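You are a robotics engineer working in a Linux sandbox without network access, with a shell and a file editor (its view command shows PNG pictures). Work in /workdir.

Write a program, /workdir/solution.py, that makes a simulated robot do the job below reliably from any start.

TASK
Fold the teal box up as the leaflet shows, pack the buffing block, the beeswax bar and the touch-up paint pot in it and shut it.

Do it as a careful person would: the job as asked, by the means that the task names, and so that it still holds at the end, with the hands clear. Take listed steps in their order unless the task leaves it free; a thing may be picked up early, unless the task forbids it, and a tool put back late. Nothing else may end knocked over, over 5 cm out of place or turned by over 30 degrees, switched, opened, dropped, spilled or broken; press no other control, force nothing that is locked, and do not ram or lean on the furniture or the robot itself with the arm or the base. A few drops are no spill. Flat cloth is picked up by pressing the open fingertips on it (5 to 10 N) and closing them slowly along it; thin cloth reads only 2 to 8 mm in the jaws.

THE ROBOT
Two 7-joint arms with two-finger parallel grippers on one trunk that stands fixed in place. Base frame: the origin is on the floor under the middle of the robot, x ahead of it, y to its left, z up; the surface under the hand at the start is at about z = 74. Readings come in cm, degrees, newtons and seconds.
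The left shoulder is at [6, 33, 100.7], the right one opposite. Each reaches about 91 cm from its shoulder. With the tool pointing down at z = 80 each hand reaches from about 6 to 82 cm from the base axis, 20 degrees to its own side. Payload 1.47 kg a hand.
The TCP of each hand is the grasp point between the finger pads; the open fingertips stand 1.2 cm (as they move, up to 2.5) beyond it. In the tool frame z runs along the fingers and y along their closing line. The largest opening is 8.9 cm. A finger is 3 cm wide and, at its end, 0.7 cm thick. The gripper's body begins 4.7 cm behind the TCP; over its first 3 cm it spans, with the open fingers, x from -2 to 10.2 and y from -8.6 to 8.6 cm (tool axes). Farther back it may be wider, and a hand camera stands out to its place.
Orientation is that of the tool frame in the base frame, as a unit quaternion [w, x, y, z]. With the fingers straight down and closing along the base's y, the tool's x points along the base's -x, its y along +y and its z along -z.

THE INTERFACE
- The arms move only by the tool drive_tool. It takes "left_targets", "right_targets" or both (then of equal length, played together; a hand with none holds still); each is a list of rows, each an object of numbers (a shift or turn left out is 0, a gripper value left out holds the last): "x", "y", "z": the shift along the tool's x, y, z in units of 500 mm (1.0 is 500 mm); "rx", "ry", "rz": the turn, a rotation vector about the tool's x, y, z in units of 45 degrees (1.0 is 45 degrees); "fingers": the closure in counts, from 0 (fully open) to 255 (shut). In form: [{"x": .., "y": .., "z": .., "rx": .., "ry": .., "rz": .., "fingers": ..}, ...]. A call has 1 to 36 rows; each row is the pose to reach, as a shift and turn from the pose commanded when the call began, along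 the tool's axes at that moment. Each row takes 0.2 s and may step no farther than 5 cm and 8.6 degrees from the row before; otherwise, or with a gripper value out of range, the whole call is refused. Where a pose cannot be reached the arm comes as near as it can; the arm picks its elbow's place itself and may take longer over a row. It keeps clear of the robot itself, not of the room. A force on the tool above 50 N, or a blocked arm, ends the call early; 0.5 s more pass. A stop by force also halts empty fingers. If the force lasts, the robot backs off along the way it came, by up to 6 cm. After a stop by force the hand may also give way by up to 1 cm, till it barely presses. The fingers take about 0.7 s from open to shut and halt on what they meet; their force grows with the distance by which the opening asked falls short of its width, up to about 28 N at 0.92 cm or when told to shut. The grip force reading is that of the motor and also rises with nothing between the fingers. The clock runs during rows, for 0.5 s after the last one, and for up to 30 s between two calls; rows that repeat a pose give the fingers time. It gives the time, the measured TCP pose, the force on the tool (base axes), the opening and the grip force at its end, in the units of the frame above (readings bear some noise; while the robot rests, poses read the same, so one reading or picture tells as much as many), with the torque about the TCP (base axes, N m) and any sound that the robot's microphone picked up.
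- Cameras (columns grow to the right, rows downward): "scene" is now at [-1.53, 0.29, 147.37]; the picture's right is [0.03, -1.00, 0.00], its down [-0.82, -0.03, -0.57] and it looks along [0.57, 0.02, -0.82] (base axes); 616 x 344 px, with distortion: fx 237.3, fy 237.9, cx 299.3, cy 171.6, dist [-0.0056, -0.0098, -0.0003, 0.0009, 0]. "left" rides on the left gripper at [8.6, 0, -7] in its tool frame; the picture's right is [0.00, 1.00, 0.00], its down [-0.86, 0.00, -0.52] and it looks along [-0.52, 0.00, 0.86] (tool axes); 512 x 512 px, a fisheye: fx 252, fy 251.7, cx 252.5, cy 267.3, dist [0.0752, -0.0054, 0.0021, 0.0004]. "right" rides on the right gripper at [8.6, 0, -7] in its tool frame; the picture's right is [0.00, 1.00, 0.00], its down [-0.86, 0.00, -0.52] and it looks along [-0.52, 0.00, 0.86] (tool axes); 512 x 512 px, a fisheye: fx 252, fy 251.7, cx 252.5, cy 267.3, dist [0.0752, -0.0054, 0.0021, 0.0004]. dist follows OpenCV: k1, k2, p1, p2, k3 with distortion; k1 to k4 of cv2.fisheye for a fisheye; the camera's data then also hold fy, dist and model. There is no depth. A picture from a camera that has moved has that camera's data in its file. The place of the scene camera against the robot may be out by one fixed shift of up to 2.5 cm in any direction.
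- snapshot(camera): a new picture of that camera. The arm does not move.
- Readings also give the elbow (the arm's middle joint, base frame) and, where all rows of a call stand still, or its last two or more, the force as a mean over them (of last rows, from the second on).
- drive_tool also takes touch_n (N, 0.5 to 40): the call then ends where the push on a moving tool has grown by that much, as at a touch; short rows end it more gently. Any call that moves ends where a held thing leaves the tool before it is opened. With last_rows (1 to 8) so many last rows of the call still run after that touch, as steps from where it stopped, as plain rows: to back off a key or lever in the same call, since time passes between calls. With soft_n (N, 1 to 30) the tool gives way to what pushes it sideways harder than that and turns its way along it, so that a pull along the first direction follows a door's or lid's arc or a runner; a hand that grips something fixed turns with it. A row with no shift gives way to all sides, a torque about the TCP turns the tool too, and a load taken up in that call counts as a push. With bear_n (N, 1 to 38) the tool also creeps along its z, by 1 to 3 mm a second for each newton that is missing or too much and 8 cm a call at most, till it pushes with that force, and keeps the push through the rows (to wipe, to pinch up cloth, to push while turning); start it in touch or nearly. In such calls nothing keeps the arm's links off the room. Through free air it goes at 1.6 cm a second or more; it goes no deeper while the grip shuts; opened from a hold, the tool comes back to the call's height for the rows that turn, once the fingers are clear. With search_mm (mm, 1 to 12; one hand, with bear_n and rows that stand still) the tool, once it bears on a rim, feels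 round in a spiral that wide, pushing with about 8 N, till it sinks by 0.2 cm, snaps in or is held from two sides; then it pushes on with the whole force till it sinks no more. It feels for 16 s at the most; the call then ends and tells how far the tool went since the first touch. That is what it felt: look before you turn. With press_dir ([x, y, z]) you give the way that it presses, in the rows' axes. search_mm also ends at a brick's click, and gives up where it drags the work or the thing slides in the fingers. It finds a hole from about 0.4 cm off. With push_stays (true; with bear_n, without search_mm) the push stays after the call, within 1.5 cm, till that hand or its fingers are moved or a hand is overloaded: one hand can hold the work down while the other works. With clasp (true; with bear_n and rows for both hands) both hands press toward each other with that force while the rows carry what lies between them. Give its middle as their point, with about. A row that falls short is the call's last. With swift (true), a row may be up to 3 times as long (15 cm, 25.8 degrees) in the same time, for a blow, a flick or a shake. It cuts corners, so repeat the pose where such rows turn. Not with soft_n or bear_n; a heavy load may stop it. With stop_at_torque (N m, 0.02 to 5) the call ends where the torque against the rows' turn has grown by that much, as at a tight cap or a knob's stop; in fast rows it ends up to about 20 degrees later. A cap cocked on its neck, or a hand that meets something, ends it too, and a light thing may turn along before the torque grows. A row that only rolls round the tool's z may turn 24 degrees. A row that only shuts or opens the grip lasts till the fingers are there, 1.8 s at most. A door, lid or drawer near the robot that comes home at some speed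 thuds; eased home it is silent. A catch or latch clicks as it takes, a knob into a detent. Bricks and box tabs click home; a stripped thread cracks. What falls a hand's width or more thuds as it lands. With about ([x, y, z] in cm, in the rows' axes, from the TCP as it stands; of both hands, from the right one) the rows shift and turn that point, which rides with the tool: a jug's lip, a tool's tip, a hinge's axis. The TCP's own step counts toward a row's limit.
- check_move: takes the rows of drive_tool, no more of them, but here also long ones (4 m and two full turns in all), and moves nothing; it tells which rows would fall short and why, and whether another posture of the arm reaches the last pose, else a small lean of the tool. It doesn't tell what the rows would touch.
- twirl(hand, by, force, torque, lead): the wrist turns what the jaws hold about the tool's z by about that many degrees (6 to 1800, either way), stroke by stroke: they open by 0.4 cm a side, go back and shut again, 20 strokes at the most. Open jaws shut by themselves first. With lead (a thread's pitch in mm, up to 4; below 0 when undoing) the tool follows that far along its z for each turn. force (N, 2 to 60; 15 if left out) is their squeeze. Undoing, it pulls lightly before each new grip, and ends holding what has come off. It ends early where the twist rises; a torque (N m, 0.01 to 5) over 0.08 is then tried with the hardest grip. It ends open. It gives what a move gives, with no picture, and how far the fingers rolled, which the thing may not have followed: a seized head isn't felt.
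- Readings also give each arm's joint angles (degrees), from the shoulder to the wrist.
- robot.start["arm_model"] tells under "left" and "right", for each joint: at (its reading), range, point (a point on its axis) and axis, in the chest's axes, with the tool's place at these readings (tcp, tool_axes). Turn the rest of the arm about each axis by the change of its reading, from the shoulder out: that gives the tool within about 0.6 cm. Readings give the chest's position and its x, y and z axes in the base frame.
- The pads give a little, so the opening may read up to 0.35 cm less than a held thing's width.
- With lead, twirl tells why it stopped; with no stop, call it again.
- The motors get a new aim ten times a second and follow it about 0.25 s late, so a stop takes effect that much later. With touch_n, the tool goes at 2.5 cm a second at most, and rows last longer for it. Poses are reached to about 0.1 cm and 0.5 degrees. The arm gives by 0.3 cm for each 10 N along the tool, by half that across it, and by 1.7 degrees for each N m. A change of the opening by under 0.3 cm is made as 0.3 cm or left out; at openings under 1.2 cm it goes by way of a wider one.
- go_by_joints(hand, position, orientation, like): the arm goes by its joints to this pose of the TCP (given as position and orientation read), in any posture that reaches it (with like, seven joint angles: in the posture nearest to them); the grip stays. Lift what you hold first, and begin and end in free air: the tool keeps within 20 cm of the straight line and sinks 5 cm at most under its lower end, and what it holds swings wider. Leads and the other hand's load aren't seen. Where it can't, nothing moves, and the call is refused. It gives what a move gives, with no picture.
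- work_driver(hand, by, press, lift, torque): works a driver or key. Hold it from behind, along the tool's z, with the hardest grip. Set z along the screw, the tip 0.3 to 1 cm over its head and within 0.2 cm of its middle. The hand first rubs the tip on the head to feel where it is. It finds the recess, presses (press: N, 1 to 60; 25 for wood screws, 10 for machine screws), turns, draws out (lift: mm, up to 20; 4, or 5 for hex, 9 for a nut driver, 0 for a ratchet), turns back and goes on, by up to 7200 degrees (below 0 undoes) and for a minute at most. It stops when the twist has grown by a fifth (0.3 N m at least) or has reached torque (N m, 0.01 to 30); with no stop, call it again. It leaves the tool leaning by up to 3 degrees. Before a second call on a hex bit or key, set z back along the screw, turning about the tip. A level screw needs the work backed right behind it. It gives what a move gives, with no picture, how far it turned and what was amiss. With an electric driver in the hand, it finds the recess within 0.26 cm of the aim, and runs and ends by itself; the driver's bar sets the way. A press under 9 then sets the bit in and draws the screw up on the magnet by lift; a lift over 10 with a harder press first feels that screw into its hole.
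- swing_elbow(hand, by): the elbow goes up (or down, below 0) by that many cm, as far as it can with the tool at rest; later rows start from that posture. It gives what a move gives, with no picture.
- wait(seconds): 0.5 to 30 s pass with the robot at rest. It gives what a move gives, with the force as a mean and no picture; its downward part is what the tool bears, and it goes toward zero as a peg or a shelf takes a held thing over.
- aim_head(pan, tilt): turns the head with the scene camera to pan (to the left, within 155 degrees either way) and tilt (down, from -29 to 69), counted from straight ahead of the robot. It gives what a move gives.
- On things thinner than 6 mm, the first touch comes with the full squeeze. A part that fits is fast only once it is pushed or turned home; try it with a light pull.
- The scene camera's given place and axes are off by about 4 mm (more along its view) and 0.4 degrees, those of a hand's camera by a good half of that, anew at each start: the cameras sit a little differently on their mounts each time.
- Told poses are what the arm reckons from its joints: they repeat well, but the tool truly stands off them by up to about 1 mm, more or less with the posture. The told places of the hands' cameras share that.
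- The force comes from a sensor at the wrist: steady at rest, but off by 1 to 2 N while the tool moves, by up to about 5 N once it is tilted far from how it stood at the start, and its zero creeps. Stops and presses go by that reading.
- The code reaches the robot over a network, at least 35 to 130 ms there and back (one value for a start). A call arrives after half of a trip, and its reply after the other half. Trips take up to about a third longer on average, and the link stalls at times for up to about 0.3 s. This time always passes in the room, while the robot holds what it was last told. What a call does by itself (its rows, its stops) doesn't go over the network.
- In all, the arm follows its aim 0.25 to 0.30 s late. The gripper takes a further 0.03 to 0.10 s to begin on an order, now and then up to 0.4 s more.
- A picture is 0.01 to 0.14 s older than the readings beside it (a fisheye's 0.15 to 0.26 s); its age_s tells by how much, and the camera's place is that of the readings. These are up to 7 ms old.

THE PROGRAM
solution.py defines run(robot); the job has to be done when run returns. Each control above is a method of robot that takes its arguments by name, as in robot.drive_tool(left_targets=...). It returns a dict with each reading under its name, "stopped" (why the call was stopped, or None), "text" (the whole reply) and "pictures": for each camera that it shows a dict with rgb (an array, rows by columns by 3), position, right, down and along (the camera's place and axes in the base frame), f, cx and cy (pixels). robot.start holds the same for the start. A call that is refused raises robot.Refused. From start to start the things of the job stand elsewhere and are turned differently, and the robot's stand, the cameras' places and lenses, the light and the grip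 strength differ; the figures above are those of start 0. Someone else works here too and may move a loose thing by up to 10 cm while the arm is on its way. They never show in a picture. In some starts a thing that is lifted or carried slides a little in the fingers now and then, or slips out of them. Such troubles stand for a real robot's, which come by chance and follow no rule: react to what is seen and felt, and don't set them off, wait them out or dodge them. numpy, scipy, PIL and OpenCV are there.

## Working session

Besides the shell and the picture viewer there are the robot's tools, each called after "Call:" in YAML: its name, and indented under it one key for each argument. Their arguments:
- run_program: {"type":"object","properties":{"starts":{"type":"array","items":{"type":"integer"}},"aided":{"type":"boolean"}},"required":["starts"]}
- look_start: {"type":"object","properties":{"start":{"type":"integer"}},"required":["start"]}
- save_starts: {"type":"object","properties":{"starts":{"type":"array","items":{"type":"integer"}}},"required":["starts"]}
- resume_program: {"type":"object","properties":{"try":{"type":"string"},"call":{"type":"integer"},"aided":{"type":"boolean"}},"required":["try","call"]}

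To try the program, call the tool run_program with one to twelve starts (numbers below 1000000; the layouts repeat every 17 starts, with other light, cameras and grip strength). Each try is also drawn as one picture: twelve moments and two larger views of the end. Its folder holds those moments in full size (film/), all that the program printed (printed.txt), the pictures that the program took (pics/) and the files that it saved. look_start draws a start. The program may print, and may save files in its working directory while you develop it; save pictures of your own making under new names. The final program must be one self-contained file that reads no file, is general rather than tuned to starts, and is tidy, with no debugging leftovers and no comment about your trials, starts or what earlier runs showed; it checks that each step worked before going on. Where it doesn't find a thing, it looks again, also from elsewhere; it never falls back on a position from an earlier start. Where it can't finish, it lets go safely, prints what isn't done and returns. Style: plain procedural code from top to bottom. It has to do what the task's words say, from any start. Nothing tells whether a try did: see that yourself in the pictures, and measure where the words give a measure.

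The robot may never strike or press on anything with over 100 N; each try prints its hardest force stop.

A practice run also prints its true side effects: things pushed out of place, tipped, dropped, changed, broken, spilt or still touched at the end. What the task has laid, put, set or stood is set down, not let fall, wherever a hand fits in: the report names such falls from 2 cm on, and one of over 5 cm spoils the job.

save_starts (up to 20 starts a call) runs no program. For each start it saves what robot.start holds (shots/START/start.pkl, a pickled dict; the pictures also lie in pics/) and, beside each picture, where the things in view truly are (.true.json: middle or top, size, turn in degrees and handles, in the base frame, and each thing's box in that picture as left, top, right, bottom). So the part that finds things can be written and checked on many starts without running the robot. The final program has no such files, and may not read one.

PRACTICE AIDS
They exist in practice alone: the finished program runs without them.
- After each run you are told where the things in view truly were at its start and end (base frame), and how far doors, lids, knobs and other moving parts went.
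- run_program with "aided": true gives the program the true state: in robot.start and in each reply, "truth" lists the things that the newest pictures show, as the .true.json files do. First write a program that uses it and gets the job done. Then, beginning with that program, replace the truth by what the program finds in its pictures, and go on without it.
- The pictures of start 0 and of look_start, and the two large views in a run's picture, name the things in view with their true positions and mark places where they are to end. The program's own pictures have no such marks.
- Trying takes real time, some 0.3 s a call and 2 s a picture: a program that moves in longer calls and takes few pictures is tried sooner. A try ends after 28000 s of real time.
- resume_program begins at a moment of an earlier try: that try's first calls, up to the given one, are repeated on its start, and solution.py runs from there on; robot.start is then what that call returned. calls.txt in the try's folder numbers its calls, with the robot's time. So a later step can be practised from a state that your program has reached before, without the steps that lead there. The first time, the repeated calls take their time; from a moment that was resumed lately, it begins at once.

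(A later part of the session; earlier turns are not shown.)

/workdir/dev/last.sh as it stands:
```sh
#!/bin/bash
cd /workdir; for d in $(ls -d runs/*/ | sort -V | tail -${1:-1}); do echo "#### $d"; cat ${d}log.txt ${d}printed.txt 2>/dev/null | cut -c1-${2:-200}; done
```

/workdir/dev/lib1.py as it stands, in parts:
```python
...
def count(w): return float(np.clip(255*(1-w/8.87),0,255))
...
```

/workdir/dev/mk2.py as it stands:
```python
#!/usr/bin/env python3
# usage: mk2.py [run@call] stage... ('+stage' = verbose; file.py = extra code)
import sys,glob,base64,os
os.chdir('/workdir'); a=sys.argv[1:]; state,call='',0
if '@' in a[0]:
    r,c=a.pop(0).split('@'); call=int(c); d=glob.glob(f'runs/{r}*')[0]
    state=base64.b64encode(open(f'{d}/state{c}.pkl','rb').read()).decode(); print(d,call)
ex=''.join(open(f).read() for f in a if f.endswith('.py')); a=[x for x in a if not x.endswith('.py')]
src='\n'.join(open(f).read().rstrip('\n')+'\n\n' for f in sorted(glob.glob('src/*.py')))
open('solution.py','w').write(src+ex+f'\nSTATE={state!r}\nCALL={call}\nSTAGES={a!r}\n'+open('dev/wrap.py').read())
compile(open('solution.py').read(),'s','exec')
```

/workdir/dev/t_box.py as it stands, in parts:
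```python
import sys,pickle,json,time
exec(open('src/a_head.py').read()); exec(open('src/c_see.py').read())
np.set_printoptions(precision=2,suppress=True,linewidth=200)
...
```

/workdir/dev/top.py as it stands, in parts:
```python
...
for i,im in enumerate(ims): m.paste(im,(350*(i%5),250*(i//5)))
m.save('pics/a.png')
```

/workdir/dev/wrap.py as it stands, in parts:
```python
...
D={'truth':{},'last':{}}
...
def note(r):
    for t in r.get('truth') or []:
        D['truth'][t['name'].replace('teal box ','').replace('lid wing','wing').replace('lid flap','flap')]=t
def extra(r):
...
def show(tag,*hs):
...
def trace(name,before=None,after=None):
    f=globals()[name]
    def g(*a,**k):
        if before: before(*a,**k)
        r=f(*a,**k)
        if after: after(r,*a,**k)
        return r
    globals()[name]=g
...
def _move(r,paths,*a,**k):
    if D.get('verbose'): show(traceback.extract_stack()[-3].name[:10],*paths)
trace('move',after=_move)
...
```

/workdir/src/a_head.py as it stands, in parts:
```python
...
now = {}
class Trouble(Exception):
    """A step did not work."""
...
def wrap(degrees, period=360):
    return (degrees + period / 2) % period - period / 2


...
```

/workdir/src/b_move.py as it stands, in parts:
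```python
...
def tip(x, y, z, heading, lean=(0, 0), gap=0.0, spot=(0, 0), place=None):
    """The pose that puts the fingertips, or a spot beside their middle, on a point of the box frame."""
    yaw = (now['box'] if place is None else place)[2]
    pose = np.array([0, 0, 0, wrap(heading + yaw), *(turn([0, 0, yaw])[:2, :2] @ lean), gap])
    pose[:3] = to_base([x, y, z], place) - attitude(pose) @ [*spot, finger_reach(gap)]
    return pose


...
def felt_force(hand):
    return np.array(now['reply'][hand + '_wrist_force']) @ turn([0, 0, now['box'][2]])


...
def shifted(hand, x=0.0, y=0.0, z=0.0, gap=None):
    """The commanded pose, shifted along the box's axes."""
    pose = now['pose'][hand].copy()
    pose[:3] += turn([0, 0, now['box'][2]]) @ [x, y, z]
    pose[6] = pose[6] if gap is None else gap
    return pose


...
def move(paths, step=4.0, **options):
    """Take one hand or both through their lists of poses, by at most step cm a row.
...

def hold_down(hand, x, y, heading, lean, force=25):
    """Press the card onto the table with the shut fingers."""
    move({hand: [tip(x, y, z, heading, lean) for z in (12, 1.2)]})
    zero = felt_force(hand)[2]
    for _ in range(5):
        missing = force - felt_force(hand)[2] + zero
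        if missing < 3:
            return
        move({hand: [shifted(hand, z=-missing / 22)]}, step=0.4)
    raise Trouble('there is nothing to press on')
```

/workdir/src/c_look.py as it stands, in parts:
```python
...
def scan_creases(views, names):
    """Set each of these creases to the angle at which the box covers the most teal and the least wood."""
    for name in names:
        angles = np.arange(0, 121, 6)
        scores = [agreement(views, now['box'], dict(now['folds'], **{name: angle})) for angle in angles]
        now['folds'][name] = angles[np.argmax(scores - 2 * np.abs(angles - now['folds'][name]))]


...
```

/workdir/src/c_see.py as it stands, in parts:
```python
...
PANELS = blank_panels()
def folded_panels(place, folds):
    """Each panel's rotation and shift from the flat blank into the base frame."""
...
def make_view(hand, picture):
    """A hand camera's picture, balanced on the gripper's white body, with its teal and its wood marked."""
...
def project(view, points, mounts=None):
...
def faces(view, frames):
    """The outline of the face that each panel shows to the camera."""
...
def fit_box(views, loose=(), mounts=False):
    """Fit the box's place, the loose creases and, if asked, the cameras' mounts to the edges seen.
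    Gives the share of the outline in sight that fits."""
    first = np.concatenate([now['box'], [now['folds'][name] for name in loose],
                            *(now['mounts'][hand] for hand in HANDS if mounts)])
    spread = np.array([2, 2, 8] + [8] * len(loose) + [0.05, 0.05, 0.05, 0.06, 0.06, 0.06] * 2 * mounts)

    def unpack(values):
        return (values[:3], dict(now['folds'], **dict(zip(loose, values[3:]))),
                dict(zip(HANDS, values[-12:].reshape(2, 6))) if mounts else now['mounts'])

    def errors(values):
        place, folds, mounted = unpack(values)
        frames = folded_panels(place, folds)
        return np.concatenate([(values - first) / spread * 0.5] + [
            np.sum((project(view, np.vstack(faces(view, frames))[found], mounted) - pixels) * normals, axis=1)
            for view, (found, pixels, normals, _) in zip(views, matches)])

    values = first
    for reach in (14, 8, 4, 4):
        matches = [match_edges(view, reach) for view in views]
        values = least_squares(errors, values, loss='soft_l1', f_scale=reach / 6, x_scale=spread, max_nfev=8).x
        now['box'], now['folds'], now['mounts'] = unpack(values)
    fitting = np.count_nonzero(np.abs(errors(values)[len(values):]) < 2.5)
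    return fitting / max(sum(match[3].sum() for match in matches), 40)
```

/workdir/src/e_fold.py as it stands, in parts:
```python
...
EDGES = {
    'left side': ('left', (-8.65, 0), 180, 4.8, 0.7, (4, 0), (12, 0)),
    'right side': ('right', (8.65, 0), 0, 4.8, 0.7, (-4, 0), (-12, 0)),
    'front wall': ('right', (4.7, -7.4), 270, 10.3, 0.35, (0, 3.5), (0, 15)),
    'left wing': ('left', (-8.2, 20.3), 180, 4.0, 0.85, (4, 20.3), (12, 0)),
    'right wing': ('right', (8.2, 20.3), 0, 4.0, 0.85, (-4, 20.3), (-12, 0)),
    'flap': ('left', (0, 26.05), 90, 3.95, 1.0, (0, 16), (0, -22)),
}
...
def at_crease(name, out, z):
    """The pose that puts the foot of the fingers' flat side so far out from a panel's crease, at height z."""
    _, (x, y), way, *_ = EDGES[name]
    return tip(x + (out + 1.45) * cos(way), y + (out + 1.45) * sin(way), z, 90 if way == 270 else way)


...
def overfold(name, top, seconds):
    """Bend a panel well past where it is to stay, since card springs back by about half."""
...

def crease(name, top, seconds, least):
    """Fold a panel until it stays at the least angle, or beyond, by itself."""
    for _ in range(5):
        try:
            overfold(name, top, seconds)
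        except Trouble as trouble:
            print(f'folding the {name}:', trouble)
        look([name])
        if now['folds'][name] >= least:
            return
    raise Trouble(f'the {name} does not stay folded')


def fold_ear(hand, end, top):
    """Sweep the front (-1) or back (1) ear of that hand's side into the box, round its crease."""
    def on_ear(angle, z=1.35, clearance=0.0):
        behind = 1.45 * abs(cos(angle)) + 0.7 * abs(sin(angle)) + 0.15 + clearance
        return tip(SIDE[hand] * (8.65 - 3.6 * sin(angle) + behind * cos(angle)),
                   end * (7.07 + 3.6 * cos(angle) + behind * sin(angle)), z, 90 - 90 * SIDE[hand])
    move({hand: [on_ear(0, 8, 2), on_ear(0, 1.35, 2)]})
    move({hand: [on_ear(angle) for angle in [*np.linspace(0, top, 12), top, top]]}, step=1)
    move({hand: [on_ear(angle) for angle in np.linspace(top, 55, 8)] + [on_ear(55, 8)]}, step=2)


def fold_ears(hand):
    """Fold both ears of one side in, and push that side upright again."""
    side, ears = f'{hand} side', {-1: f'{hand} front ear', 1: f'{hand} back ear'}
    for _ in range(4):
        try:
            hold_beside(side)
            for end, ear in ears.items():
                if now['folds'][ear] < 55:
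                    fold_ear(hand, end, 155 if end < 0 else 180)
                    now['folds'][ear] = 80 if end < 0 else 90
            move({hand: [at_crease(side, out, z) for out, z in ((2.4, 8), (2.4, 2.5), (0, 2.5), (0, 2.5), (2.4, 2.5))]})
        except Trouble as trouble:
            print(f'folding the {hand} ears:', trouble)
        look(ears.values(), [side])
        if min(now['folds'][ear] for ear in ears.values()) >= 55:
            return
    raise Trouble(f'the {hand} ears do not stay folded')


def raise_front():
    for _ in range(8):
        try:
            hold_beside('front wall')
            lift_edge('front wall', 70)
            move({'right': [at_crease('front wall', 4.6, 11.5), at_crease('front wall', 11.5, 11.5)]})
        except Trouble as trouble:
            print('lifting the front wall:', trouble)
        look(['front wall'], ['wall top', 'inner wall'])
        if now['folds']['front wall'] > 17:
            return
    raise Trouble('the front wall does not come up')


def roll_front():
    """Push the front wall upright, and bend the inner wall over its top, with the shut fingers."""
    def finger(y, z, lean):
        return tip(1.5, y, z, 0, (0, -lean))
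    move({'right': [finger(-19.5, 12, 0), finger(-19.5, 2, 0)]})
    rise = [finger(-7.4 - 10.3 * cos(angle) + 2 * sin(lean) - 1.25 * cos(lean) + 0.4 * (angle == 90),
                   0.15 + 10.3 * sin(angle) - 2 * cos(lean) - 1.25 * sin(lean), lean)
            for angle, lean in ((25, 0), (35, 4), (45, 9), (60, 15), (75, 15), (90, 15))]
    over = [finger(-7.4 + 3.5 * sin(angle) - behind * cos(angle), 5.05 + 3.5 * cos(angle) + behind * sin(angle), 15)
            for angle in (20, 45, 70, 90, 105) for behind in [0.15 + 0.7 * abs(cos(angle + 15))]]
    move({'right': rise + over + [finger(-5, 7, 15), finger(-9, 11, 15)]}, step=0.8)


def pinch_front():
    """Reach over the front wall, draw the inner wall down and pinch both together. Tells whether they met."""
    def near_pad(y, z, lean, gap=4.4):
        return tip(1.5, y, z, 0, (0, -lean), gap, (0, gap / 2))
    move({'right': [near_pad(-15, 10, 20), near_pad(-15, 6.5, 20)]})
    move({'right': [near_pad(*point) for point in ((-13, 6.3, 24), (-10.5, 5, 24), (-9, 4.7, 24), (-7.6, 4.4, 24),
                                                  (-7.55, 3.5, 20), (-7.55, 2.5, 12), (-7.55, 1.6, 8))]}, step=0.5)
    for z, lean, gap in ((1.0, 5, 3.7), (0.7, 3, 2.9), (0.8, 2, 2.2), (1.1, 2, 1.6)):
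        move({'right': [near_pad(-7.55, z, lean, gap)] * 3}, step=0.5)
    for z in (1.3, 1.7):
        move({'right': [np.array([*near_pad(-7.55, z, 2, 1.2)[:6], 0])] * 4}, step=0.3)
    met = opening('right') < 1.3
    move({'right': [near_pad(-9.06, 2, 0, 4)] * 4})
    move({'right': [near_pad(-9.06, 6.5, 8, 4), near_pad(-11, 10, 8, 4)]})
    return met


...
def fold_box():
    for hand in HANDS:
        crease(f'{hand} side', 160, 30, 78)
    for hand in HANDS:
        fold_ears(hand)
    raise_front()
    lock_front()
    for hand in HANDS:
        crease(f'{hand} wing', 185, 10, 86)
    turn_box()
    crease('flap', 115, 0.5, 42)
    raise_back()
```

```bash
cd /workdir && dev/last.sh 1 400
```

```text
#### runs/054_start0/
  7 found 0.99 (48.8,15.3,-59.9) off=(0.2,-0.0,0.1),-0.1,t0
 11 look 0.94  off=(0.2,-0.0,0.1),-0.3,t0
{'buffing block': (np.float64(51.75), np.float64(-25.75), 32), 'touch-up paint pot': (np.float64(43.0), np.float64(-12.75), 0), 'beeswax bar': (np.float64(47.5), np.float64(-19.25), 40)} 24.5 76.0 -4.75 74.0 {'left': array([-0.05,  0.38, -0.05, -0.03,  0.06,  0.14]), 'right': array([-0.03,  0.05, -0.06,  0.06,  0.06,  0.02])}
== 21 survey(); print(now['goods'],now['edge'] t=40 cpu=2 elbow=-36
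 29 found 0.99 (45.7,17.0,-60.7)
 37 found 1.00 (44.2,17.9,-60.6)
 45 found 0.99 (42.9,16.1,-82.1)
== 45 lay_blank_straight() t=92 cpu=1 elbow=-35
 46 hold_down  r:(4.0,-0.0,1.2)F(-0,-0,0)
 47 hold_down  r:(3.9,0.1,0.5)F(1,-2,6)
 48 hold_down  r:(3.9,0.1,0.5)F(5,-7,20)
 49 hold_down  r:(3.8,0.2,0.5)F(6,-7,23)
 50 lift_edge  l:(-15.9,-0.0,-0.1)F(-0,0,0)
 51 lift_edge  off=(0.1,0.3,0.1),1.1,t0 l:(-14.7,0.0,-0.1)F(-20,0,3)
 52 lift_edge  LS=50 off=(0.7,0.4,0.1),2.1,t0 l:(-12.6,-0.0,3.6)F(-9,-3,5)
 53 overfold   LS=144 LF=-19 LB=-19 off=(0.5,0.6,0.1),1.1,t0 l:(-7.3,-0.0,1.9)F(-8,-5,14)
 55 overfold   LS=88 LF=-13 LB=-13 off=(0.4,0.6,0.1),1.1,t0 l:(-14.9,0.0,3.0)F(-0,0,-0)
 56 raise_hand off=(0.4,0.5,0.1),1.1,t0 l:(-14.9,0.1,14.0)F(-0,-0,-0) r:(4.1,-0.0,12.5)F(-0,-0,-0)
 57 raise_hand off=(0.4,0.5,0.1),1.1,t0 r:(4.0,0.0,14.0)F(-1,-0,-0)
 58 views_from off=(0.4,0.5,0.1),1.1,t0 l:(-14.4,8.3,15.0)F(-0,0,-0) r:(15.4,4.0,15.1)F(-0,0,-0)
 61 look 0.94 LS~57/88
 62 hold_down  r:(3.9,0.0,1.3)F(-0,-0,0)
 63 hold_down  r:(3.9,0.1,0.5)F(0,-1,6)
 64 hold_down  r:(3.9,0.1,0.5)F(5,-7,20)
 65 hold_down  r:(3.8,0.2,0.5)F(5,-8,24)
 66 overfold   l:(-15.4,0.0,1.0)F(0,-0,-0)
 67 overfold   off=(0.0,0.2,0.1),0.3,t0 l:(-12.5,0.0,2.8)F(-0,0,-0)
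 68 overfold   LS=149 LF=-37 LB=-36 off=(0.0,0.2,0.1),0.3,t0 l:(-7.2,0.0,1.9)F(-9,-3,12)
 70 overfold   LS=92 LF=-30 LB=-30 off=(0.0,0.2,0.1),0.3,t0 l:(-14.9,0.0,3.0)F(0,0,0)
 71 raise_hand off=(0.0,0.2,0.1),0.3,t0 l:(-14.9,0.0,14.0)F(-0,0,-0) r:(4.0,-0.0,12.5)F(-0,-0,-0)
 72 raise_hand off=(0.0,0.2,0.1),0.3,t0 r:(4.0,0.0,14.0)F(-0,-0,-0)
 73 views_from off=(0.0,0.2,0.1),0.3,t0 l:(-14.3,8.4,15.0)F(-0,0,-0) r:(15.2,3.8,15.0)F(0,-1,-0)
 76 look 0.87 LS~35/92
 77 hold_down  r:(4.0,-0.0,1.3)F(-0,-1,-0)
 78 hold_down  r:(3.9,0.1,0.5)F(1,-2,6)
 79 hold_down  off=(0.0,0.2,0.1),0.2,t0 r:(3.9,0.1,0.5)F(5,-7,19)
 80 hold_down  off=(-0.1,0.3,0.1),0.2,t0 r:(3.8,0.2,0.5)F(5,-7,22)
 81 overfold   off=(-0.1,0.3,0.1),0.2,t0 l:(-15.4,-0.0,1.1)F(-0,0,0)
 82 overfold   off=(-0.1,0.3,0.1),0.2,t0 l:(-12.4,-0.0,2.8)F(-0,0,-0)
 83 overfold   LS=154 LF=-55 LB=-55 off=(-0.1,0.3,0.1),0.2,t0 l:(-7.1,0.1,1.7)F(-6,-2,7)
 85 overfold   LS=92 LF=-32 LB=-33 off=(-0.1,0.4,0.1),0.2,t0 l:(-14.9,-0.0,3.0)F(0,0,0)
 86 raise_hand off=(0.0,0.3,0.1),0.2,t0 l:(-14.9,0.0,14.0)F(0,0,-1) r:(4.0,-0.0,12.5)F(0,-1,-1)
 87 raise_hand off=(0.0,0.3,0.1),0.2,t0 r:(4.0,0.0,14.1)F(0,-0,0)
 88 views_from off=(0.0,0.3,0.1),0.2,t0 l:(-14.3,8.4,14.9)F(0,0,0) r:(15.2,3.7,15.1)F(-0,-0,-0)
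 91 look 0.87 LS~31/92 off=(0.2,0.0,0.1),0.1,t0
 92 hold_down  off=(0.2,0.0,0.1),0.1,t0 r:(4.0,-0.0,1.3)F(0,-0,-0)
 93 hold_down  r:(3.9,0.0,0.5)F(1,-2,6)
 94 hold_down  off=(-0.0,0.2,0.1),0.1,t0 r:(3.8,0.1,0.5)F(5,-7,19)
 95 hold_down  off=(-0.0,0.3,0.1),0.1,t0 r:(3.8,0.2,0.5)F(5,-7,22)
 96 overfold   off=(-0.0,0.3,0.1),0.1,t0 l:(-15.4,0.0,1.0)F(-0,0,0)
 97 overfold   off=(-0.1,0.3,0.1),0.1,t0 l:(-12.5,-0.0,2.8)F(0,0,0)
 98 overfold   LS=154 LF=-57 LB=-57 off=(-0.1,0.3,0.1),0.1,t0 l:(-7.1,0.0,1.7)F(-5,-0,7)
100 overfold   LS=93 LF=-33 LB=-33 off=(-0.1,0.4,0.1),0.1,t0 l:(-14.9,-0.0,3.0)F(0,0,-0)
101 raise_hand off=(-0.0,0.3,0.2),0.1,t0 l:(-14.9,0.0,14.1)F(0,0,0) r:(4.0,-0.0,12.6)F(0,-1,-0)
102 raise_hand off=(-0.0,0.3,0.2),0.1,t0 r:(4.0,-0.0,14.0)F(0,-0,-0)
103 views_from off=(-0.0,0.3,0.2),0.1,t0 l:(-14.3,8.4,14.9)F(-0,0,-0) r:(15.3,3.7,15.0)F(-0,-0,-0)
106 look 0.85 LS~31/93
107 hold_down  r:(4.0,-0.1,1.2)F(-0,-0,-0)
108 hold_down  r:(4.0,-0.0,0.5)F(1,-2,6)
109 hold_down  off=(-0.1,0.2,0.1),0.0,t0 r:(3.9,0.1,0.5)F(5,-7,19)
110 hold_down  off=(-0.0,0.3,0.1),0.0,t0 r:(3.8,0.2,0.5)F(6,-8,22)
111 overfold   off=(-0.0,0.3,0.1),0.0,t0 l:(-15.4,-0.1,1.0)F(0,1,-0)
112 overfold   off=(-0.0,0.3,0.1),0.0,t0 l:(-12.5,0.0,2.8)F(-0,0,0)
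113 overfold   LS=155 LF=-58 LB=-58 off=(-0.0,0.3,0.1),0.0,t0 l:(-7.1,0.0,1.6)F(-6,-1,6)
115 overfold   LS=93 LF=-34 LB=-34 off=(-0.1,0.4,0.1),0.0,t0 l:(-14.9,-0.0,3.0)F(-0,0,0)
116 raise_hand off=(-0.0,0.3,0.2),0.0,t0 l:(-14.9,0.0,14.0)F(-0,0,0) r:(4.0,0.0,12.5)F(-0,-0,-0)
117 raise_hand off=(-0.0,0.3,0.2),0.0,t0 r:(4.0,-0.0,14.0)F(0,0,-0)
118 views_from off=(-0.0,0.3,0.2),0.0,t0 l:(-14.3,8.4,14.9)F(-0,0,-0) r:(15.2,3.6,15.0)F(-0,-0,-0)
121 look 0.86 LS~32/93
FAILED 121 Traceback (most recent call last):
  File "solution.py", line 927, in run
    exec(stage,globals())
    ~~~~^^^^^^^^^^^^^^^^^
  File "<string>", line 1, in <module>
  File "solution.py", line 660, in crease
    raise Trouble(f'the {name} does not stay folded')
<run_path>.Trouble: the left side does not stay folded

[[-1.8, -1.3, -2.5, 127.9, 14.6, 55.2, 77.3], [36.7, 14.8, -2.0, 109.4, 13.5, 49.7, 116.4]]
```

```bash
cd /workdir && cat > dev/ov.py <<'E'
# usage: ov.py run n1 n2 ...  overlay of the true (green) outline on saved views -> pics/a.png
import sys,pickle,glob
for f in sorted(glob.glob('src/*.py')): exec(open(f).read())
from PIL import Image
np.set_printoptions(precision=2,suppress=True,linewidth=200)
def load(run,ns):
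    d=glob.glob(f'runs/{run}*')[0]; V=[]; T={}
    for n in ns:
        p,t,st=pickle.load(open(f'{d}/v{int(n):03d}.pkl','rb')); now.update(st)
        V+=[make_view(h,q) for h,q in p.items()]
        for x in t or []: T[x['name'].replace('teal box ','').replace('lid wing','wing').replace('lid flap','flap')]=x
    return V,T
def true_state(T):
    return np.array([*T['teal box']['centre'][:2],T['teal box']['yaw']]),{n:T[n]['now'] if n in T else now['folds'][n] for n in PANELS}
def draw(V,states,size=640):
    ims=[]
    for v in V:
        im=cv2.resize((255*(np.clip(v['rgb'],0,255)/255)**.7).astype(np.uint8),None,fx=2,fy=2)
        for (b,f),c in zip(states,((0,255,0),(255,0,0))):
            for o in faces(v,folded_panels(b,f)): cv2.polylines(im,[((project(v,o)*2+.5)*8).astype(np.int32)],True,c,1,shift=3)
        ims.append(cv2.resize(im[60:900,92:932],(size,size),interpolation=cv2.INTER_AREA))
    Image.fromarray(np.hstack(ims)).save('pics/a.png')
if __name__=='__main__':
    V,T=load(sys.argv[1],sys.argv[2:]); draw(V,[true_state(T) if T else (now['box'],now['folds'])])
E
python3 dev/ov.py 054 60 61
```

```text
(no output)
```

View /workdir/pics/a.png

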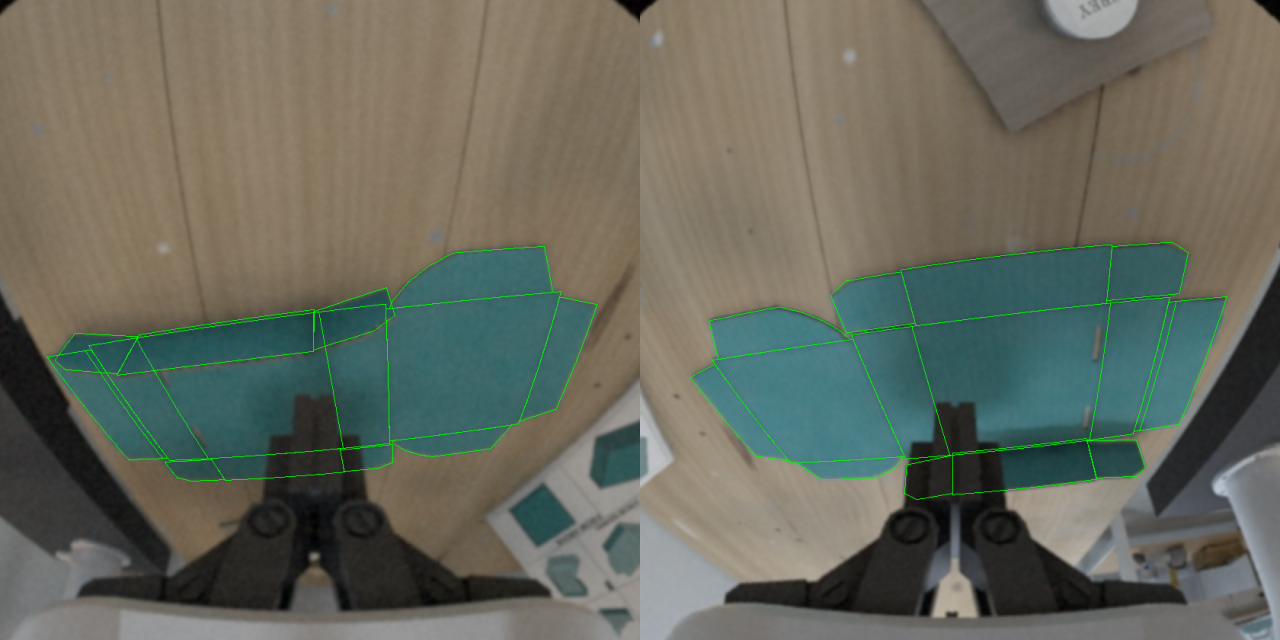

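```bash
cd /workdir && python3 - <<'E'
def sub(f,a,b):
    s=open(f).read(); assert s.count(a)==1,(f,a,s.count(a)); open(f,'w').write(s.replace(a,b))
s=open('src/b_move.py').read(); a=s.index('def hold_down')
open('src/b_move.py','w').write(s[:a]+'''def hold_down(hand, x, y, heading, lean, force=28):
    """Press the card onto the table with the shut fingers, braced against a push from the side they lean away from."""
    move({hand: [tip(x, y, z, heading, lean) for z in (12, 1.2)]})
    wanted = felt_force(hand) + force * np.array([*np.sign(lean) * 0.2, 1])
    for _ in range(7):
        excess = felt_force(hand) - wanted
        if np.abs(excess).max() < 2.5:
            break
        move({hand: [shifted(hand, *excess * 0.045)]}, step=0.4)
    if excess[2] < -force / 2:
        raise Trouble('there is nothing to press on')

''')
sub('src/c_see.py',"[8] * len(loose)","[2] * len(loose)")
f='src/e_fold.py'
sub(f,"180, 4.8, 0.7,","180, 4.8, 0.5,"); sub(f,"0, 4.8, 0.7,","0, 4.8, 0.5,")
sub(f,"180, 4.0, 0.85,","180, 4.0, 0.65,"); sub(f," 0, 4.0, 0.85,"," 0, 4.0, 0.65,"); sub(f,"3.95, 1.0,","3.95, 0.8,")
sub(f,'''def crease(name, top, seconds, least):
    """Fold a panel until it stays at the least angle, or beyond, by itself."""
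    for _ in range(5):
        try:
            overfold(name, top, seconds)
''','''def crease(name, top, seconds, rest):
    """Fold a panel until it stays at about the rest angle by itself."""
    for _ in range(5):
        try:
            overfold(name, top, seconds)
            now['folds'].update({ear: -13 for ear, panel in PANELS.items() if panel[0] == name}, **{name: rest})
''')
sub(f,"if now['folds'][name] >= least:","if now['folds'][name] > rest - 15:")
sub(f,"[on_ear(0, 8, 2), on_ear(0, 1.35, 2)]","[on_ear(-30, 8, 1), on_ear(-30, 1.35, 1)]")
sub(f,"np.linspace(0, top, 12)","np.linspace(-30, top, 14)")
sub(f,"160, 30, 78)","155, 30, 88)"); sub(f,"185, 10, 86)","185, 10, 97)"); sub(f,"115, 0.5, 42)","115, 0.5, 55)")
sub(f,"""at_crease('front wall', 11.5, 11.5)]})
""","""at_crease('front wall', 11.5, 11.5)]})
            now['folds']['front wall'] = 26
""")
sub('src/c_look.py',"np.arange(0, 121, 6)","np.arange(-18, 121, 6)")
sub('dev/wrap.py',"""    if D.get('verbose'): show(traceback.extract_stack()[-3].name[:10],*paths)""","""    n=traceback.extract_stack()[-3].name
    if D.get('verbose') and n not in('raise_hands','views_from','hold_down'): show(n[:10],*paths)
trace('hold_down',after=lambda r,h,*a,**k: D.get('verbose') and show('hold',h))""")
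E
dev/mk2.py 054@45 "+crease('left side',155,30,88)" "+crease('right side',155,30,88)" "+fold_ears('left')" "+fold_ears('right')" "+raise_front()" "+lock_front()"
```

```text
runs/054_start0 45
```

Call:
resume_program:
  try: "runs/054_start0"
  call: 45
  aided: true

```text
start 0: the program ran to its end; ended at 543 s after 202 calls; force stops 1, the hardest at 50 N; side effects: none; picture: runs/055_start0/film.png
truly, at the start (base frame, cm): teal box middle [48.9, 15.1, 74.1], turned -60.0 degrees; buffing block middle [52.1, -26.0, 75.9], turned 29.0 degrees; teal box inside top [49.1, 15.2, 74.3], turned -60.0 degrees; beeswax bar middle [47.6, -19.4, 75.9], turned 40.0 degrees; touch-up paint pot middle [43.1, -12.8, 76.1], turned 34.0 degrees; teal box left side middle [43.3, 24.6, 74.1], turned to 0.0 degrees (shut 90.0, open 0.0); teal box left front ear middle [34.7, 19.6, 74.1], turned to -0.0 degrees (shut 90.0, open 0.0); teal box front wall middle [40.4, 10.1, 74.1], turned to -0.0 degrees (shut 90.0, open 0.0); teal box wall top middle [38.1, 8.7, 74.1], turned to -0.0 degrees (shut 90.0, open 0.0); teal box inner wall middle [35.7, 7.4, 74.1], turned to 0.0 degrees (shut 90.0, open 0.0); small goods board middle [47.6, -19.4, 74.4], turned 34.0 degrees; teal box left back ear middle [51.8, 29.5, 74.1], turned to 0.0 degrees (shut 90.0, open 0.0); teal box back wall middle [57.4, 20.0, 74.1], turned to -0.0 degrees (shut 90.0, open 0.0); teal box right side middle [54.5, 5.5, 74.1], turned to 0.0 degrees (shut 90.0, open 0.0); teal box right front ear middle [45.9, 0.5, 74.1], turned to -0.0 degrees (shut 90.0, open 0.0); teal box right back ear middle [62.9, 10.5, 74.1], turned to 0.0 degrees (shut 90.0, open 0.0)
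truly, at the end (base frame, cm): teal box middle [40.3, 15.9, 74.1], turned -83.0 degrees; buffing block middle [52.1, -26.0, 75.9], turned 29.0 degrees; teal box inside top [40.5, 15.9, 74.3], turned -83.0 degrees; beeswax bar middle [47.6, -19.4, 75.9], turned 40.0 degrees; touch-up paint pot middle [43.1, -12.8, 76.1], turned 34.0 degrees; teal box right back ear middle [48.1, 10.8, 76.6], turned to 90.4 degrees (shut 90.0, open 0.0); teal box right side middle [41.4, 7.3, 76.6], turned to 87.9 degrees (shut 90.0, open 0.0); teal box left back ear middle [46.6, 22.8, 76.7], turned to 90.3 degrees (shut 90.0, open 0.0); teal box left side middle [39.2, 24.6, 76.6], turned to 87.0 degrees (shut 90.0, open 0.0); teal box left lid wing middle [58.3, 28.3, 74.2], turned to 0.6 degrees (shut 90.0, open 0.0); teal box back wall middle [50.1, 17.1, 74.2], turned to 0.1 degrees (shut 90.0, open 0.0); teal box right lid wing middle [60.8, 8.4, 74.2], turned to 0.0 degrees (shut 90.0, open 0.0); teal box right front ear middle [33.8, 9.2, 76.7], turned to 85.6 degrees (shut 90.0, open 0.0); teal box inner wall middle [31.7, 14.9, 79.8], turned to 73.3 degrees (shut 90.0, open 0.0); teal box lid middle [59.3, 18.3, 74.2], turned to -0.1 degrees (shut 90.0, open 0.0); teal box wall top middle [29.8, 14.6, 78.2], turned to 22.8 degrees (shut 90.0, open 0.0)
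truly, parts that move: teal box left side turns from 90 (shut) to 0 (open) degrees: 0 at the start, -0.1 to 146.4 on the way, 87 at the end; teal box left front ear turns from 90 (shut) to 0 (open) degrees: -0 at the start, -27.9 to 149.8 on the way, 84.9 at the end; teal box front wall turns from 90 (shut) to 0 (open) degrees: -0 at the start, -0 to 90.7 on the way, 50.9 at the end; teal box wall top turns from 90 (shut) to 0 (open) degrees: -0 at the start, -0 to 56.9 on the way, 22.8 at the end; teal box inner wall turns from 90 (shut) to 0 (open) degrees: 0 at the start, -1.6 to 124.5 on the way, 73.3 at the end; teal box left back ear turns from 90 (shut) to 0 (open) degrees: 0 at the start, -27.9 to 172 on the way, 90.3 at the end; teal box back wall turns from 90 (shut) to 0 (open) degrees: -0 at the start, -0.2 to 5.8 on the way, 0.1 at the end; teal box right side turns from 90 (shut) to 0 (open) degrees: 0 at the start, -0.1 to 148 on the way, 87.9 at the end
```

```bash
cd /workdir && dev/last.sh 1
```

```text
#### runs/055_start0/
 51 hold       off=(-0.2,0.2,0.1),0.1,t0 r:(3.6,0.2,0.5)F(6,-2,27)
 52 lift_edge  off=(-0.2,0.2,0.1),0.1,t0 l:(-15.9,-0.0,-0.1)F(-0,0,-0)
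 53 lift_edge  l:(-15.1,-0.0,-0.1)F(-20,-0,4)
 54 lift_edge  LS=56 off=(0.1,0.2,0.1),1.1,t0 l:(-12.8,-0.1,3.9)F(-10,-4,8)
 55 overfold   LS=144 LF=-20 LB=-20 off=(0.1,0.2,0.1),1.1,t0 l:(-7.3,0.0,2.1)F(-7,-4,12)
 57 overfold   LS=87 LF=-13 LB=-13 off=(0.1,0.2,0.1),1.1,t0 l:(-14.9,0.0,3.0)F(0,0,-0)
 63 look 0.97 LS~88/87
== 63 crease('left side',155,30,88) t=152 cpu=0 elbow=-26
 68 hold       l:(-3.8,0.1,0.4)F(-6,-1,25)
 69 lift_edge  r:(15.9,-0.1,-0.1)F(-1,-1,2)
 70 lift_edge  r:(15.1,0.0,-0.1)F(14,-4,8)
 71 lift_edge  RS=58 off=(0.1,0.2,0.1),0.8,t0 r:(12.9,0.1,3.7)F(7,-0,4)
 72 overfold   RS=145 RF=-22 RB=-21 off=(0.1,0.2,0.1),0.8,t0 r:(7.6,-0.0,2.1)F(10,-5,11)
 74 overfold   RS=88 RF=-17 RB=-17 off=(0.1,0.2,0.1),0.8,t0 r:(15.0,-0.0,2.9)F(-0,-1,-0)
 80 look 0.98 RS~84/88
== 80 crease('right side',155,30,88) t=211 cpu=0 elbow=-26
 85 hold       off=(-0.1,0.2,0.1),0.4,t0 r:(3.6,0.2,0.5)F(6,-2,26)
 86 fold_ear   off=(-0.1,0.3,0.1),0.4,t0 l:(-12.9,-8.8,1.4)F(-0,0,0)
 87 fold_ear   LS=84 LF=150 off=(-0.2,0.3,0.1),0.4,t0 l:(-5.6,-4.4,1.4)F(1,-0,0)
 88 fold_ear   LF=79 off=(-0.2,0.3,0.1),0.4,t0 l:(-6.6,-10.3,8.1)F(0,0,0)
 89 fold_ear   off=(-0.2,0.3,0.1),0.4,t0 l:(-12.9,8.8,1.3)F(-0,0,0)
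 90 fold_ear   LS=77 LB=172 off=(-0.2,0.3,0.1),0.4,t0 l:(-7.0,3.6,1.4)F(1,1,0)
 91 fold_ear   LB=91 off=(-0.2,0.3,0.1),0.4,t0 l:(-6.6,10.5,8.0)F(0,0,0)
 92 fold_ears  LS=88 off=(-0.2,0.3,0.1),0.4,t0 l:(-12.4,-0.0,2.5)F(-0,-0,-0)
 98 look 0.98 LF~80/79 LB~90/91 LS~88/88
== 98 fold_ears('left') t=248 cpu=0 elbow=-25
103 hold       off=(0.2,0.1,0.1),0.6,t0 l:(-3.8,0.2,0.4)F(-6,-2,28)
104 fold_ear   off=(0.2,0.1,0.1),0.6,t0 r:(12.9,-8.8,1.4)F(0,-1,0)
105 fold_ear   RS=86 RF=149 off=(0.2,0.1,0.1),0.6,t0 r:(5.6,-4.6,1.4)F(-1,-1,-0)
106 fold_ear   RS=83 RF=78 off=(0.2,0.1,0.1),0.6,t0 r:(6.6,-10.4,8.1)F(-0,-0,-0)
107 fold_ear   off=(0.2,0.1,0.1),0.6,t0 r:(12.8,8.8,1.3)F(-0,-0,-0)
108 fold_ear   RS=75 RB=172 off=(0.2,0.1,0.1),0.6,t0 r:(7.0,3.5,1.4)F(-1,-0,0)
109 fold_ear   RB=91 off=(0.2,0.1,0.1),0.6,t0 r:(6.6,10.4,8.0)F(0,-0,-0)
110 fold_ears  RS=89 off=(0.2,0.1,0.1),0.6,t0 r:(12.5,0.0,2.6)F(0,-0,-0)
116 look 0.97 RF~78/78 RB~90/91 RS~88/89 off=(0.2,0.1,0.1),0.4,t0
== 116 fold_ears('right') t=286 cpu=0 elbow=-25
122 hold       off=(0.2,0.1,0.1),0.4,t0 l:(-0.0,3.4,0.4)F(-1,5,26)
123 lift_edge  off=(0.2,0.1,0.1),0.4,t0 r:(4.8,-20.2,-0.1)F(0,-1,-0)
124 lift_edge  off=(0.2,0.1,0.1),0.4,t0 r:(4.8,-19.2,-0.1)F(2,-9,4)
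125 lift_edge  WT=4 off=(0.2,0.1,0.1),0.4,t0 r:(4.7,-12.3,9.4)F(0,-1,-0)
126 raise_fron off=(0.2,0.1,0.1),0.4,t0 r:(4.7,-20.3,11.5)F(-0,-0,-0)
132 look 0.96 FW~-3/0 WT~7/4 IW~2/-2
138 hold       l:(0.0,3.4,0.4)F(-1,4,27)
139 lift_edge  r:(4.8,-20.2,-0.1)F(-0,-0,0)
140 lift_edge  r:(4.7,-19.2,-0.0)F(1,-8,2)
141 lift_edge  LS=83 RS=82 LF=83 RF=83 FW=57 WT=17 IW=8 r:(4.8,-12.4,9.4)F(0,-2,-1)
142 raise_fron LF=79 RF=78 FW=23 WT=7 IW=0 r:(4.7,-20.3,11.6)F(0,-0,-0)
148 look 0.91 FW~21/23 WT~8/7 IW~3/0
== 148 raise_front() t=353 cpu=1 elbow=-28
155 hold       l:(0.0,3.4,0.4)F(1,6,26)
156 roll_front r:(1.5,-19.6,2.0)F(0,-0,-0)
158 roll_front FW=47 WT=24 IW=13 r:(1.5,-9.0,11.0)F(-0,-0,-0)
159 pinch_fron r:(1.5,-13.0,7.3)F(-0,-0,-0)o=4.35
160 pinch_fron LS=80 RS=80 LF=88 RF=88 FW=82 WT=28 IW=16 r:(1.5,-5.6,2.4)F(3,-6,9)o=4.52
161 pinch_fron FW=84 WT=24 IW=20 r:(1.5,-5.7,2.2)F(7,-6,18)o=4.11
162 pinch_fron WT=9 IW=35 r:(1.5,-5.9,2.2)F(8,-6,23)o=3.6
163 pinch_fron FW=86 WT=4 r:(1.5,-6.3,2.3)F(9,-7,26)o=2.86
164 pinch_fron IW=31 r:(1.5,-6.6,2.5)F(8,-7,25)o=2.31
165 pinch_fron IW=26 r:(1.5,-6.9,2.7)F(10,-8,23)o=2.07
166 pinch_fron IW=23 r:(1.5,-6.9,2.7)F(7,-6,17)o=2.07
167 pinch_fron LF=85 RF=85 FW=72 WT=34 r:(1.4,-7.1,2.1)F(-1,-0,2)o=4.01
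168 pinch_fron LF=79 RF=78 FW=48 WT=20 IW=16 r:(1.6,-9.1,10.3)F(0,-0,-1)o=4.01
174 look 0.83 FW~43/47 WT~17/20 IW~29/16
180 hold       l:(-0.0,3.4,0.4)F(0,5,27)
181 roll_front r:(1.6,-19.5,2.0)F(-0,-0,-1)
183 roll_front LS=84 RS=84 LF=82 RF=82 WT=27 r:(1.5,-9.0,11.0)F(0,-0,-1)
184 pinch_fron LF=79 RF=79 FW=40 WT=37 IW=22 r:(1.5,-13.0,7.5)F(0,-1,2)o=4.45
185 pinch_fron LF=93 RF=93 FW=91 WT=53 IW=80 r:(1.4,-5.4,2.4)F(1,-3,8)o=4.76
186 pinch_fron LS=86 RS=86 IW=96 r:(1.4,-5.7,1.9)F(1,-3,9)o=4.05
   ! 187 stopped in row 3 (right hand): the held thing left the tool; the commanded pose is now the measured one
187 pinch_fron LF=89 RF=89 FW=88 IW=100 r:(1.5,-6.1,0.9)F(-0,-0,0)o=2.99
188 pinch_fron WT=50 IW=111 r:(1.5,-6.4,0.9)F(-0,2,-0)o=2.31
189 pinch_fron IW=118 off=(0.1,0.1,0.4),-0.4,t2 r:(1.4,-6.6,1.2)F(-0,2,-2)o=1.67
190 pinch_fron FW=91 WT=57 IW=122 off=(0.2,0.1,0.4),-0.4,t1 r:(1.5,-6.9,1.1)F(-0,1,-7)o=0.99
191 pinch_fron off=(0.2,0.0,0.6),-0.4,t3 r:(1.5,-6.9,1.5)F(-0,3,-9)o=1.09
192 pinch_fron FW=87 WT=42 IW=104 off=(0.1,-0.4,0.1),-0.4,t0 r:(1.3,-7.0,2.1)F(-1,1,2)o=4.01
193 pinch_fron LF=85 RF=86 FW=51 WT=30 IW=68 off=(0.1,-0.6,0.1),-0.4,t0 r:(1.5,-9.0,10.3)F(-0,-0,-0)o=3.94
198 look 0.78 FW~51/51 LS~87/88 RS~89/88 off=(0.2,0.0,0.1),0.5,t0
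204 hold       off=(0.2,0.0,0.1),0.5,t0 l:(0.0,3.5,0.4)F(-1,6,26)
205 roll_front off=(0.2,0.0,0.1),0.5,t0 r:(1.4,-19.4,2.1)F(-0,-0,-0)
207 roll_front off=(0.2,0.0,0.1),0.5,t0 r:(1.5,-9.0,11.0)F(-0,-0,-1)
208 pinch_fron off=(0.2,0.0,0.1),0.5,t0 r:(1.5,-12.9,7.3)F(-0,-0,-1)o=4.39
209 pinch_fron LF=91 RF=90 FW=91 WT=46 IW=93 off=(0.2,0.0,0.1),0.5,t0 r:(1.2,-5.9,2.2)F(3,-10,5)o=5.0
210 pinch_fron IW=98 off=(0.2,0.0,0.1),0.5,t0 r:(1.2,-5.6,1.7)F(-0,-0,5)o=4.15
211 pinch_fron WT=52 IW=106 off=(0.2,0.0,0.1),0.5,t0 r:(1.2,-5.9,1.3)F(-0,-0,5)o=3.43
212 pinch_fron IW=111 off=(0.2,0.0,0.1),0.5,t0 r:(1.3,-6.2,1.3)F(-2,2,3)o=2.99
213 pinch_fron IW=115 off=(0.2,0.0,0.1),0.5,t0 r:(1.4,-6.5,1.3)F(-1,3,-0)o=2.99
   ! 214 stopped in row 2 (right hand): the held thing left the tool; the commanded pose is now the measured one
214 pinch_fron FW=89 WT=47 IW=110 off=(0.1,-0.9,0.1),-0.5,t0 r:(1.5,-6.5,1.5)F(-1,2,1)o=2.99
215 pinch_fron IW=113 off=(0.1,-0.9,0.1),-0.5,t0 r:(1.5,-7.0,1.6)F(-1,3,-1)o=2.99
216 pinch_fron WT=44 IW=101 off=(0.2,-1.0,0.1),-0.5,t0 r:(1.5,-7.1,2.3)F(2,1,5)o=4.39
217 pinch_fron LF=85 RF=86 FW=51 WT=30 IW=68 off=(0.1,-0.9,0.1),-0.5,t0 r:(1.5,-9.2,10.2)F(-0,-0,-1)o=4.05
222 look 0.89 FW~46/51 WT~51/30 IW~39/68
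228 hold       off=(0.2,0.1,0.1),-0.1,t0 l:(-0.0,3.5,0.4)F(-2,4,26)
229 roll_front off=(0.2,0.1,0.1),-0.1,t0 r:(1.5,-19.7,1.9)F(-0,0,-0)
231 roll_front off=(0.2,-0.0,0.1),-0.1,t0 r:(1.6,-9.1,10.9)F(-0,-0,-1)
232 pinch_fron off=(0.2,-0.0,0.1),-0.1,t0 r:(1.5,-13.1,7.2)F(-0,0,-1)o=4.39
233 pinch_fron LF=89 RF=89 FW=81 WT=35 IW=88 off=(0.2,-0.0,0.1),-0.1,t0 r:(1.5,-5.6,1.8)F(-1,-1,0)o=4.49
234 pinch_fron FW=84 WT=24 IW=106 off=(0.2,-0.0,0.1),-0.1,t0 r:(1.5,-5.7,1.3)F(0,0,3)o=4.05
235 pinch_fron LS=89 RS=89 FW=86 WT=17 IW=119 off=(0.2,-0.0,0.1),-0.1,t0 r:(1.5,-5.9,0.8)F(-2,5,-0)o=3.64
236 pinch_fron WT=15 IW=123 off=(0.3,-0.2,0.1),-0.1,t0 r:(1.6,-6.1,0.7)F(-4,9,-0)o=3.47
237 pinch_fron off=(0.3,-0.5,0.2),-0.1,t0 r:(1.7,-6.4,0.7)F(-5,12,-5)o=3.43
238 pinch_fron off=(0.4,-0.6,0.2),0.9,t1 r:(1.8,-6.5,0.8)F(-5,13,-6)o=3.4
239 pinch_fron off=(0.4,-0.6,0.3),0.9,t2 r:(1.8,-6.5,1.1)F(-5,15,-9)o=3.43
240 pinch_fron FW=80 WT=27 IW=102 off=(0.4,-0.6,0.1),0.9,t0 r:(1.8,-6.8,1.8)F(2,7,-0)o=4.39
   ! 241 stopped in row 4 (left hand): the force on the tool passed its limit at 50 N (the readings are from after the stop); the commanded pose is now the measured one
rolling the front wall: a hand met something
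247 look 0.95 FW~47/51 WT~22/23 IW~79/73 LF=85 RF=86 FW=51 WT=23 IW=73
FAILED 247 Traceback (most recent call last):
  File "solution.py", line 932, in run
    exec(stage,globals())
    ~~~~^^^^^^^^^^^^^^^^^
  File "<string>", line 1, in <module>
  File "solution.py", line 760, in lock_front
    raise Trouble('the front wall does not stay up')
<run_path>.Trouble: the front wall does not stay up

[[-3.8, -2.9, 0.0, 129.8, 14.9, 54.6, 77.5], [54.4, 20.1, -17.3, 103.2, 19.5, 51.7, 116.8]]
```

```bash
cd /workdir && cat > dev/sub.py <<'E'
def sub(f,a,b):
    f=[x for x in __import__('glob').glob('/workdir/src/'+f+'*')][0]
    s=open(f).read(); assert s.count(a)==1,(f,a,s.count(a)); open(f,'w').write(s.replace(a,b))
def cut(f,a,b,new):
    """replace from marker a up to (not including) marker b (None = end)"""
    f=[x for x in __import__('glob').glob('/workdir/src/'+f+'*')][0]
    s=open(f).read(); i=s.index(a); j=s.index(b,i+1) if b else len(s); open(f,'w').write(s[:i]+new+s[j:])
E
python3 - <<'E'
exec(open('dev/sub.py').read())
sub('e_',"""fold_ear(hand, end, 155 if end < 0 else 180)
                    now['folds'][ear] = 80 if end < 0 else 90""","""fold_ear(hand, end, 174 if end < 0 else 180)
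                    now['folds'][ear] = 90""")
sub('e_',"[near_pad(-15, 10, 20), near_pad(-15, 6.5, 20)]","[near_pad(-18, 11, 10), near_pad(-18, 6.5, 10), near_pad(-15, 6.5, 20)]")
sub('e_',"    move({'right': rise + over + [finger(-5, 7, 15), finger(-9, 11, 15)]}, step=0.8)","""    for p in [rise]+[[o] for o in over]: move({'right': p}, step=0.8)
    move({'right': [finger(-5, 7, 15), finger(-9, 11, 15)]}, step=0.8)""")
sub('e_',"155, 30, 88)","158, 30, 90)")
E
dev/mk2.py 054@45 "crease('left side',158,30,90)" "crease('right side',158,30,90)" "fold_ears('left')" "fold_ears('right')" "raise_front()" "+lock_front()"
```

```text
runs/054_start0 45
```

Call:
resume_program:
  try: "runs/054_start0"
  call: 45
  aided: true

```text
start 0: the program ran to its end; ended at 425 s after 99 calls; force stops 0; side effects: none; picture: runs/056_start0/film.png
truly, at the start (base frame, cm): teal box middle [48.9, 15.1, 74.1], turned -60.0 degrees; buffing block middle [52.1, -26.0, 75.9], turned 29.0 degrees; teal box inside top [49.1, 15.2, 74.3], turned -60.0 degrees; beeswax bar middle [47.6, -19.4, 75.9], turned 40.0 degrees; touch-up paint pot middle [43.1, -12.8, 76.1], turned 34.0 degrees; teal box left side middle [43.3, 24.6, 74.1], turned to 0.0 degrees (shut 90.0, open 0.0); teal box left front ear middle [34.7, 19.6, 74.1], turned to -0.0 degrees (shut 90.0, open 0.0); teal box front wall middle [40.4, 10.1, 74.1], turned to -0.0 degrees (shut 90.0, open 0.0); teal box wall top middle [38.1, 8.7, 74.1], turned to -0.0 degrees (shut 90.0, open 0.0); teal box inner wall middle [35.7, 7.4, 74.1], turned to 0.0 degrees (shut 90.0, open 0.0); small goods board middle [47.6, -19.4, 74.4], turned 34.0 degrees; teal box left back ear middle [51.8, 29.5, 74.1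], turned to 0.0 degrees (shut 90.0, open 0.0); teal box back wall middle [57.4, 20.0, 74.1], turned to -0.0 degrees (shut 90.0, open 0.0); teal box right side middle [54.5, 5.5, 74.1], turned to 0.0 degrees (shut 90.0, open 0.0); teal box right front ear middle [45.9, 0.5, 74.1], turned to -0.0 degrees (shut 90.0, open 0.0); teal box right back ear middle [62.9, 10.5, 74.1], turned to 0.0 degrees (shut 90.0, open 0.0)
truly, at the end (base frame, cm): teal box middle [42.7, 15.4, 74.1], turned -80.0 degrees; buffing block middle [52.1, -26.0, 75.9], turned 29.0 degrees; teal box inside top [42.9, 15.4, 74.3], turned -80.0 degrees; beeswax bar middle [47.6, -19.4, 75.9], turned 40.0 degrees; touch-up paint pot middle [43.1, -12.8, 76.1], turned 34.0 degrees; teal box right side middle [44.2, 7.0, 76.6], turned to 91.9 degrees (shut 90.0, open 0.0); teal box left back ear middle [50.6, 26.5, 76.5], turned to -20.2 degrees (shut 90.0, open 0.0); teal box right back ear middle [53.6, 7.2, 76.6], turned to -31.0 degrees (shut 90.0, open 0.0); teal box left side middle [41.3, 24.0, 76.6], turned to 89.0 degrees (shut 90.0, open 0.0); teal box right front ear middle [35.0, 3.9, 76.6], turned to -31.0 degrees (shut 90.0, open 0.0); teal box left lid wing middle [60.2, 28.5, 74.2], turned to 0.0 degrees (shut 90.0, open 0.0); teal box back wall middle [52.4, 17.0, 74.2], turned to 0.0 degrees (shut 90.0, open 0.0); teal box right lid wing middle [63.6, 8.8, 74.2], turned to 0.0 degrees (shut 90.0, open 0.0); teal box left front ear middle [31.4, 23.3, 76.5], turned to -20.2 degrees (shut 90.0, open 0.0); teal box lid middle [61.6, 18.6, 74.2], turned to -0.0 degrees (shut 90.0, open 0.0); teal box front wall middle [33.0, 13.8, 74.2], turned to 0.0 degrees (shut 90.0, open 0.0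)
truly, parts that move: teal box left side turns from 90 (shut) to 0 (open) degrees: 0 at the start, -0.1 to 149.4 on the way, 89 at the end; teal box left front ear turns from 90 (shut) to 0 (open) degrees: -0 at the start, -40.2 to 0.2 on the way, -20.2 at the end; teal box front wall turns from 90 (shut) to 0 (open) degrees: -0 at the start, -0 to 0.1 on the way, 0 at the end; teal box wall top turns from 90 (shut) to 0 (open) degrees: -0 at the start, -0 to -0 on the way, -0 at the end; teal box inner wall turns from 90 (shut) to 0 (open) degrees: 0 at the start, 0 to 0 on the way, -0 at the end; teal box left back ear turns from 90 (shut) to 0 (open) degrees: 0 at the start, -40.1 to 0.3 on the way, -20.2 at the end; teal box back wall turns from 90 (shut) to 0 (open) degrees: -0 at the start, -0.2 to 0.2 on the way, 0 at the end; teal box right side turns from 90 (shut) to 0 (open) degrees: 0 at the start, -0.1 to 153.9 on the way, 91.9 at the end
```

```bash
cd /workdir && dev/last.sh 1 | head -60
```

```text
#### runs/056_start0/
 63 look 0.94 LS~85/89 LS=89 LF=-20 LB=-20
== 63 crease('left side',158,30,90) t=152 cpu=0 elbow=-26
 80 look 0.85 RS~69/90 RS=90 RF=-26 RB=-26
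 96 look 0.84 RS~68/92 RF=-30 RB=-30 off=(0.2,0.1,0.2),0.1,t0
112 look 0.83 RS~66/92
128 look 0.84 RS~67/92
144 look 0.85 RS~68/92
FAILED 144 Traceback (most recent call last):
  File "solution.py", line 933, in run
    exec(stage,globals())
    ~~~~^^^^^^^^^^^^^^^^^
  File "<string>", line 1, in <module>
  File "solution.py", line 662, in crease
    raise Trouble(f'the {name} does not stay folded')
<run_path>.Trouble: the right side does not stay folded

[[0.5, -3.5, -4.3, 130.5, 14.4, 54.7, 77.9], [39.1, 15.3, -2.0, 108.8, 13.1, 49.6, 119.2]]
```

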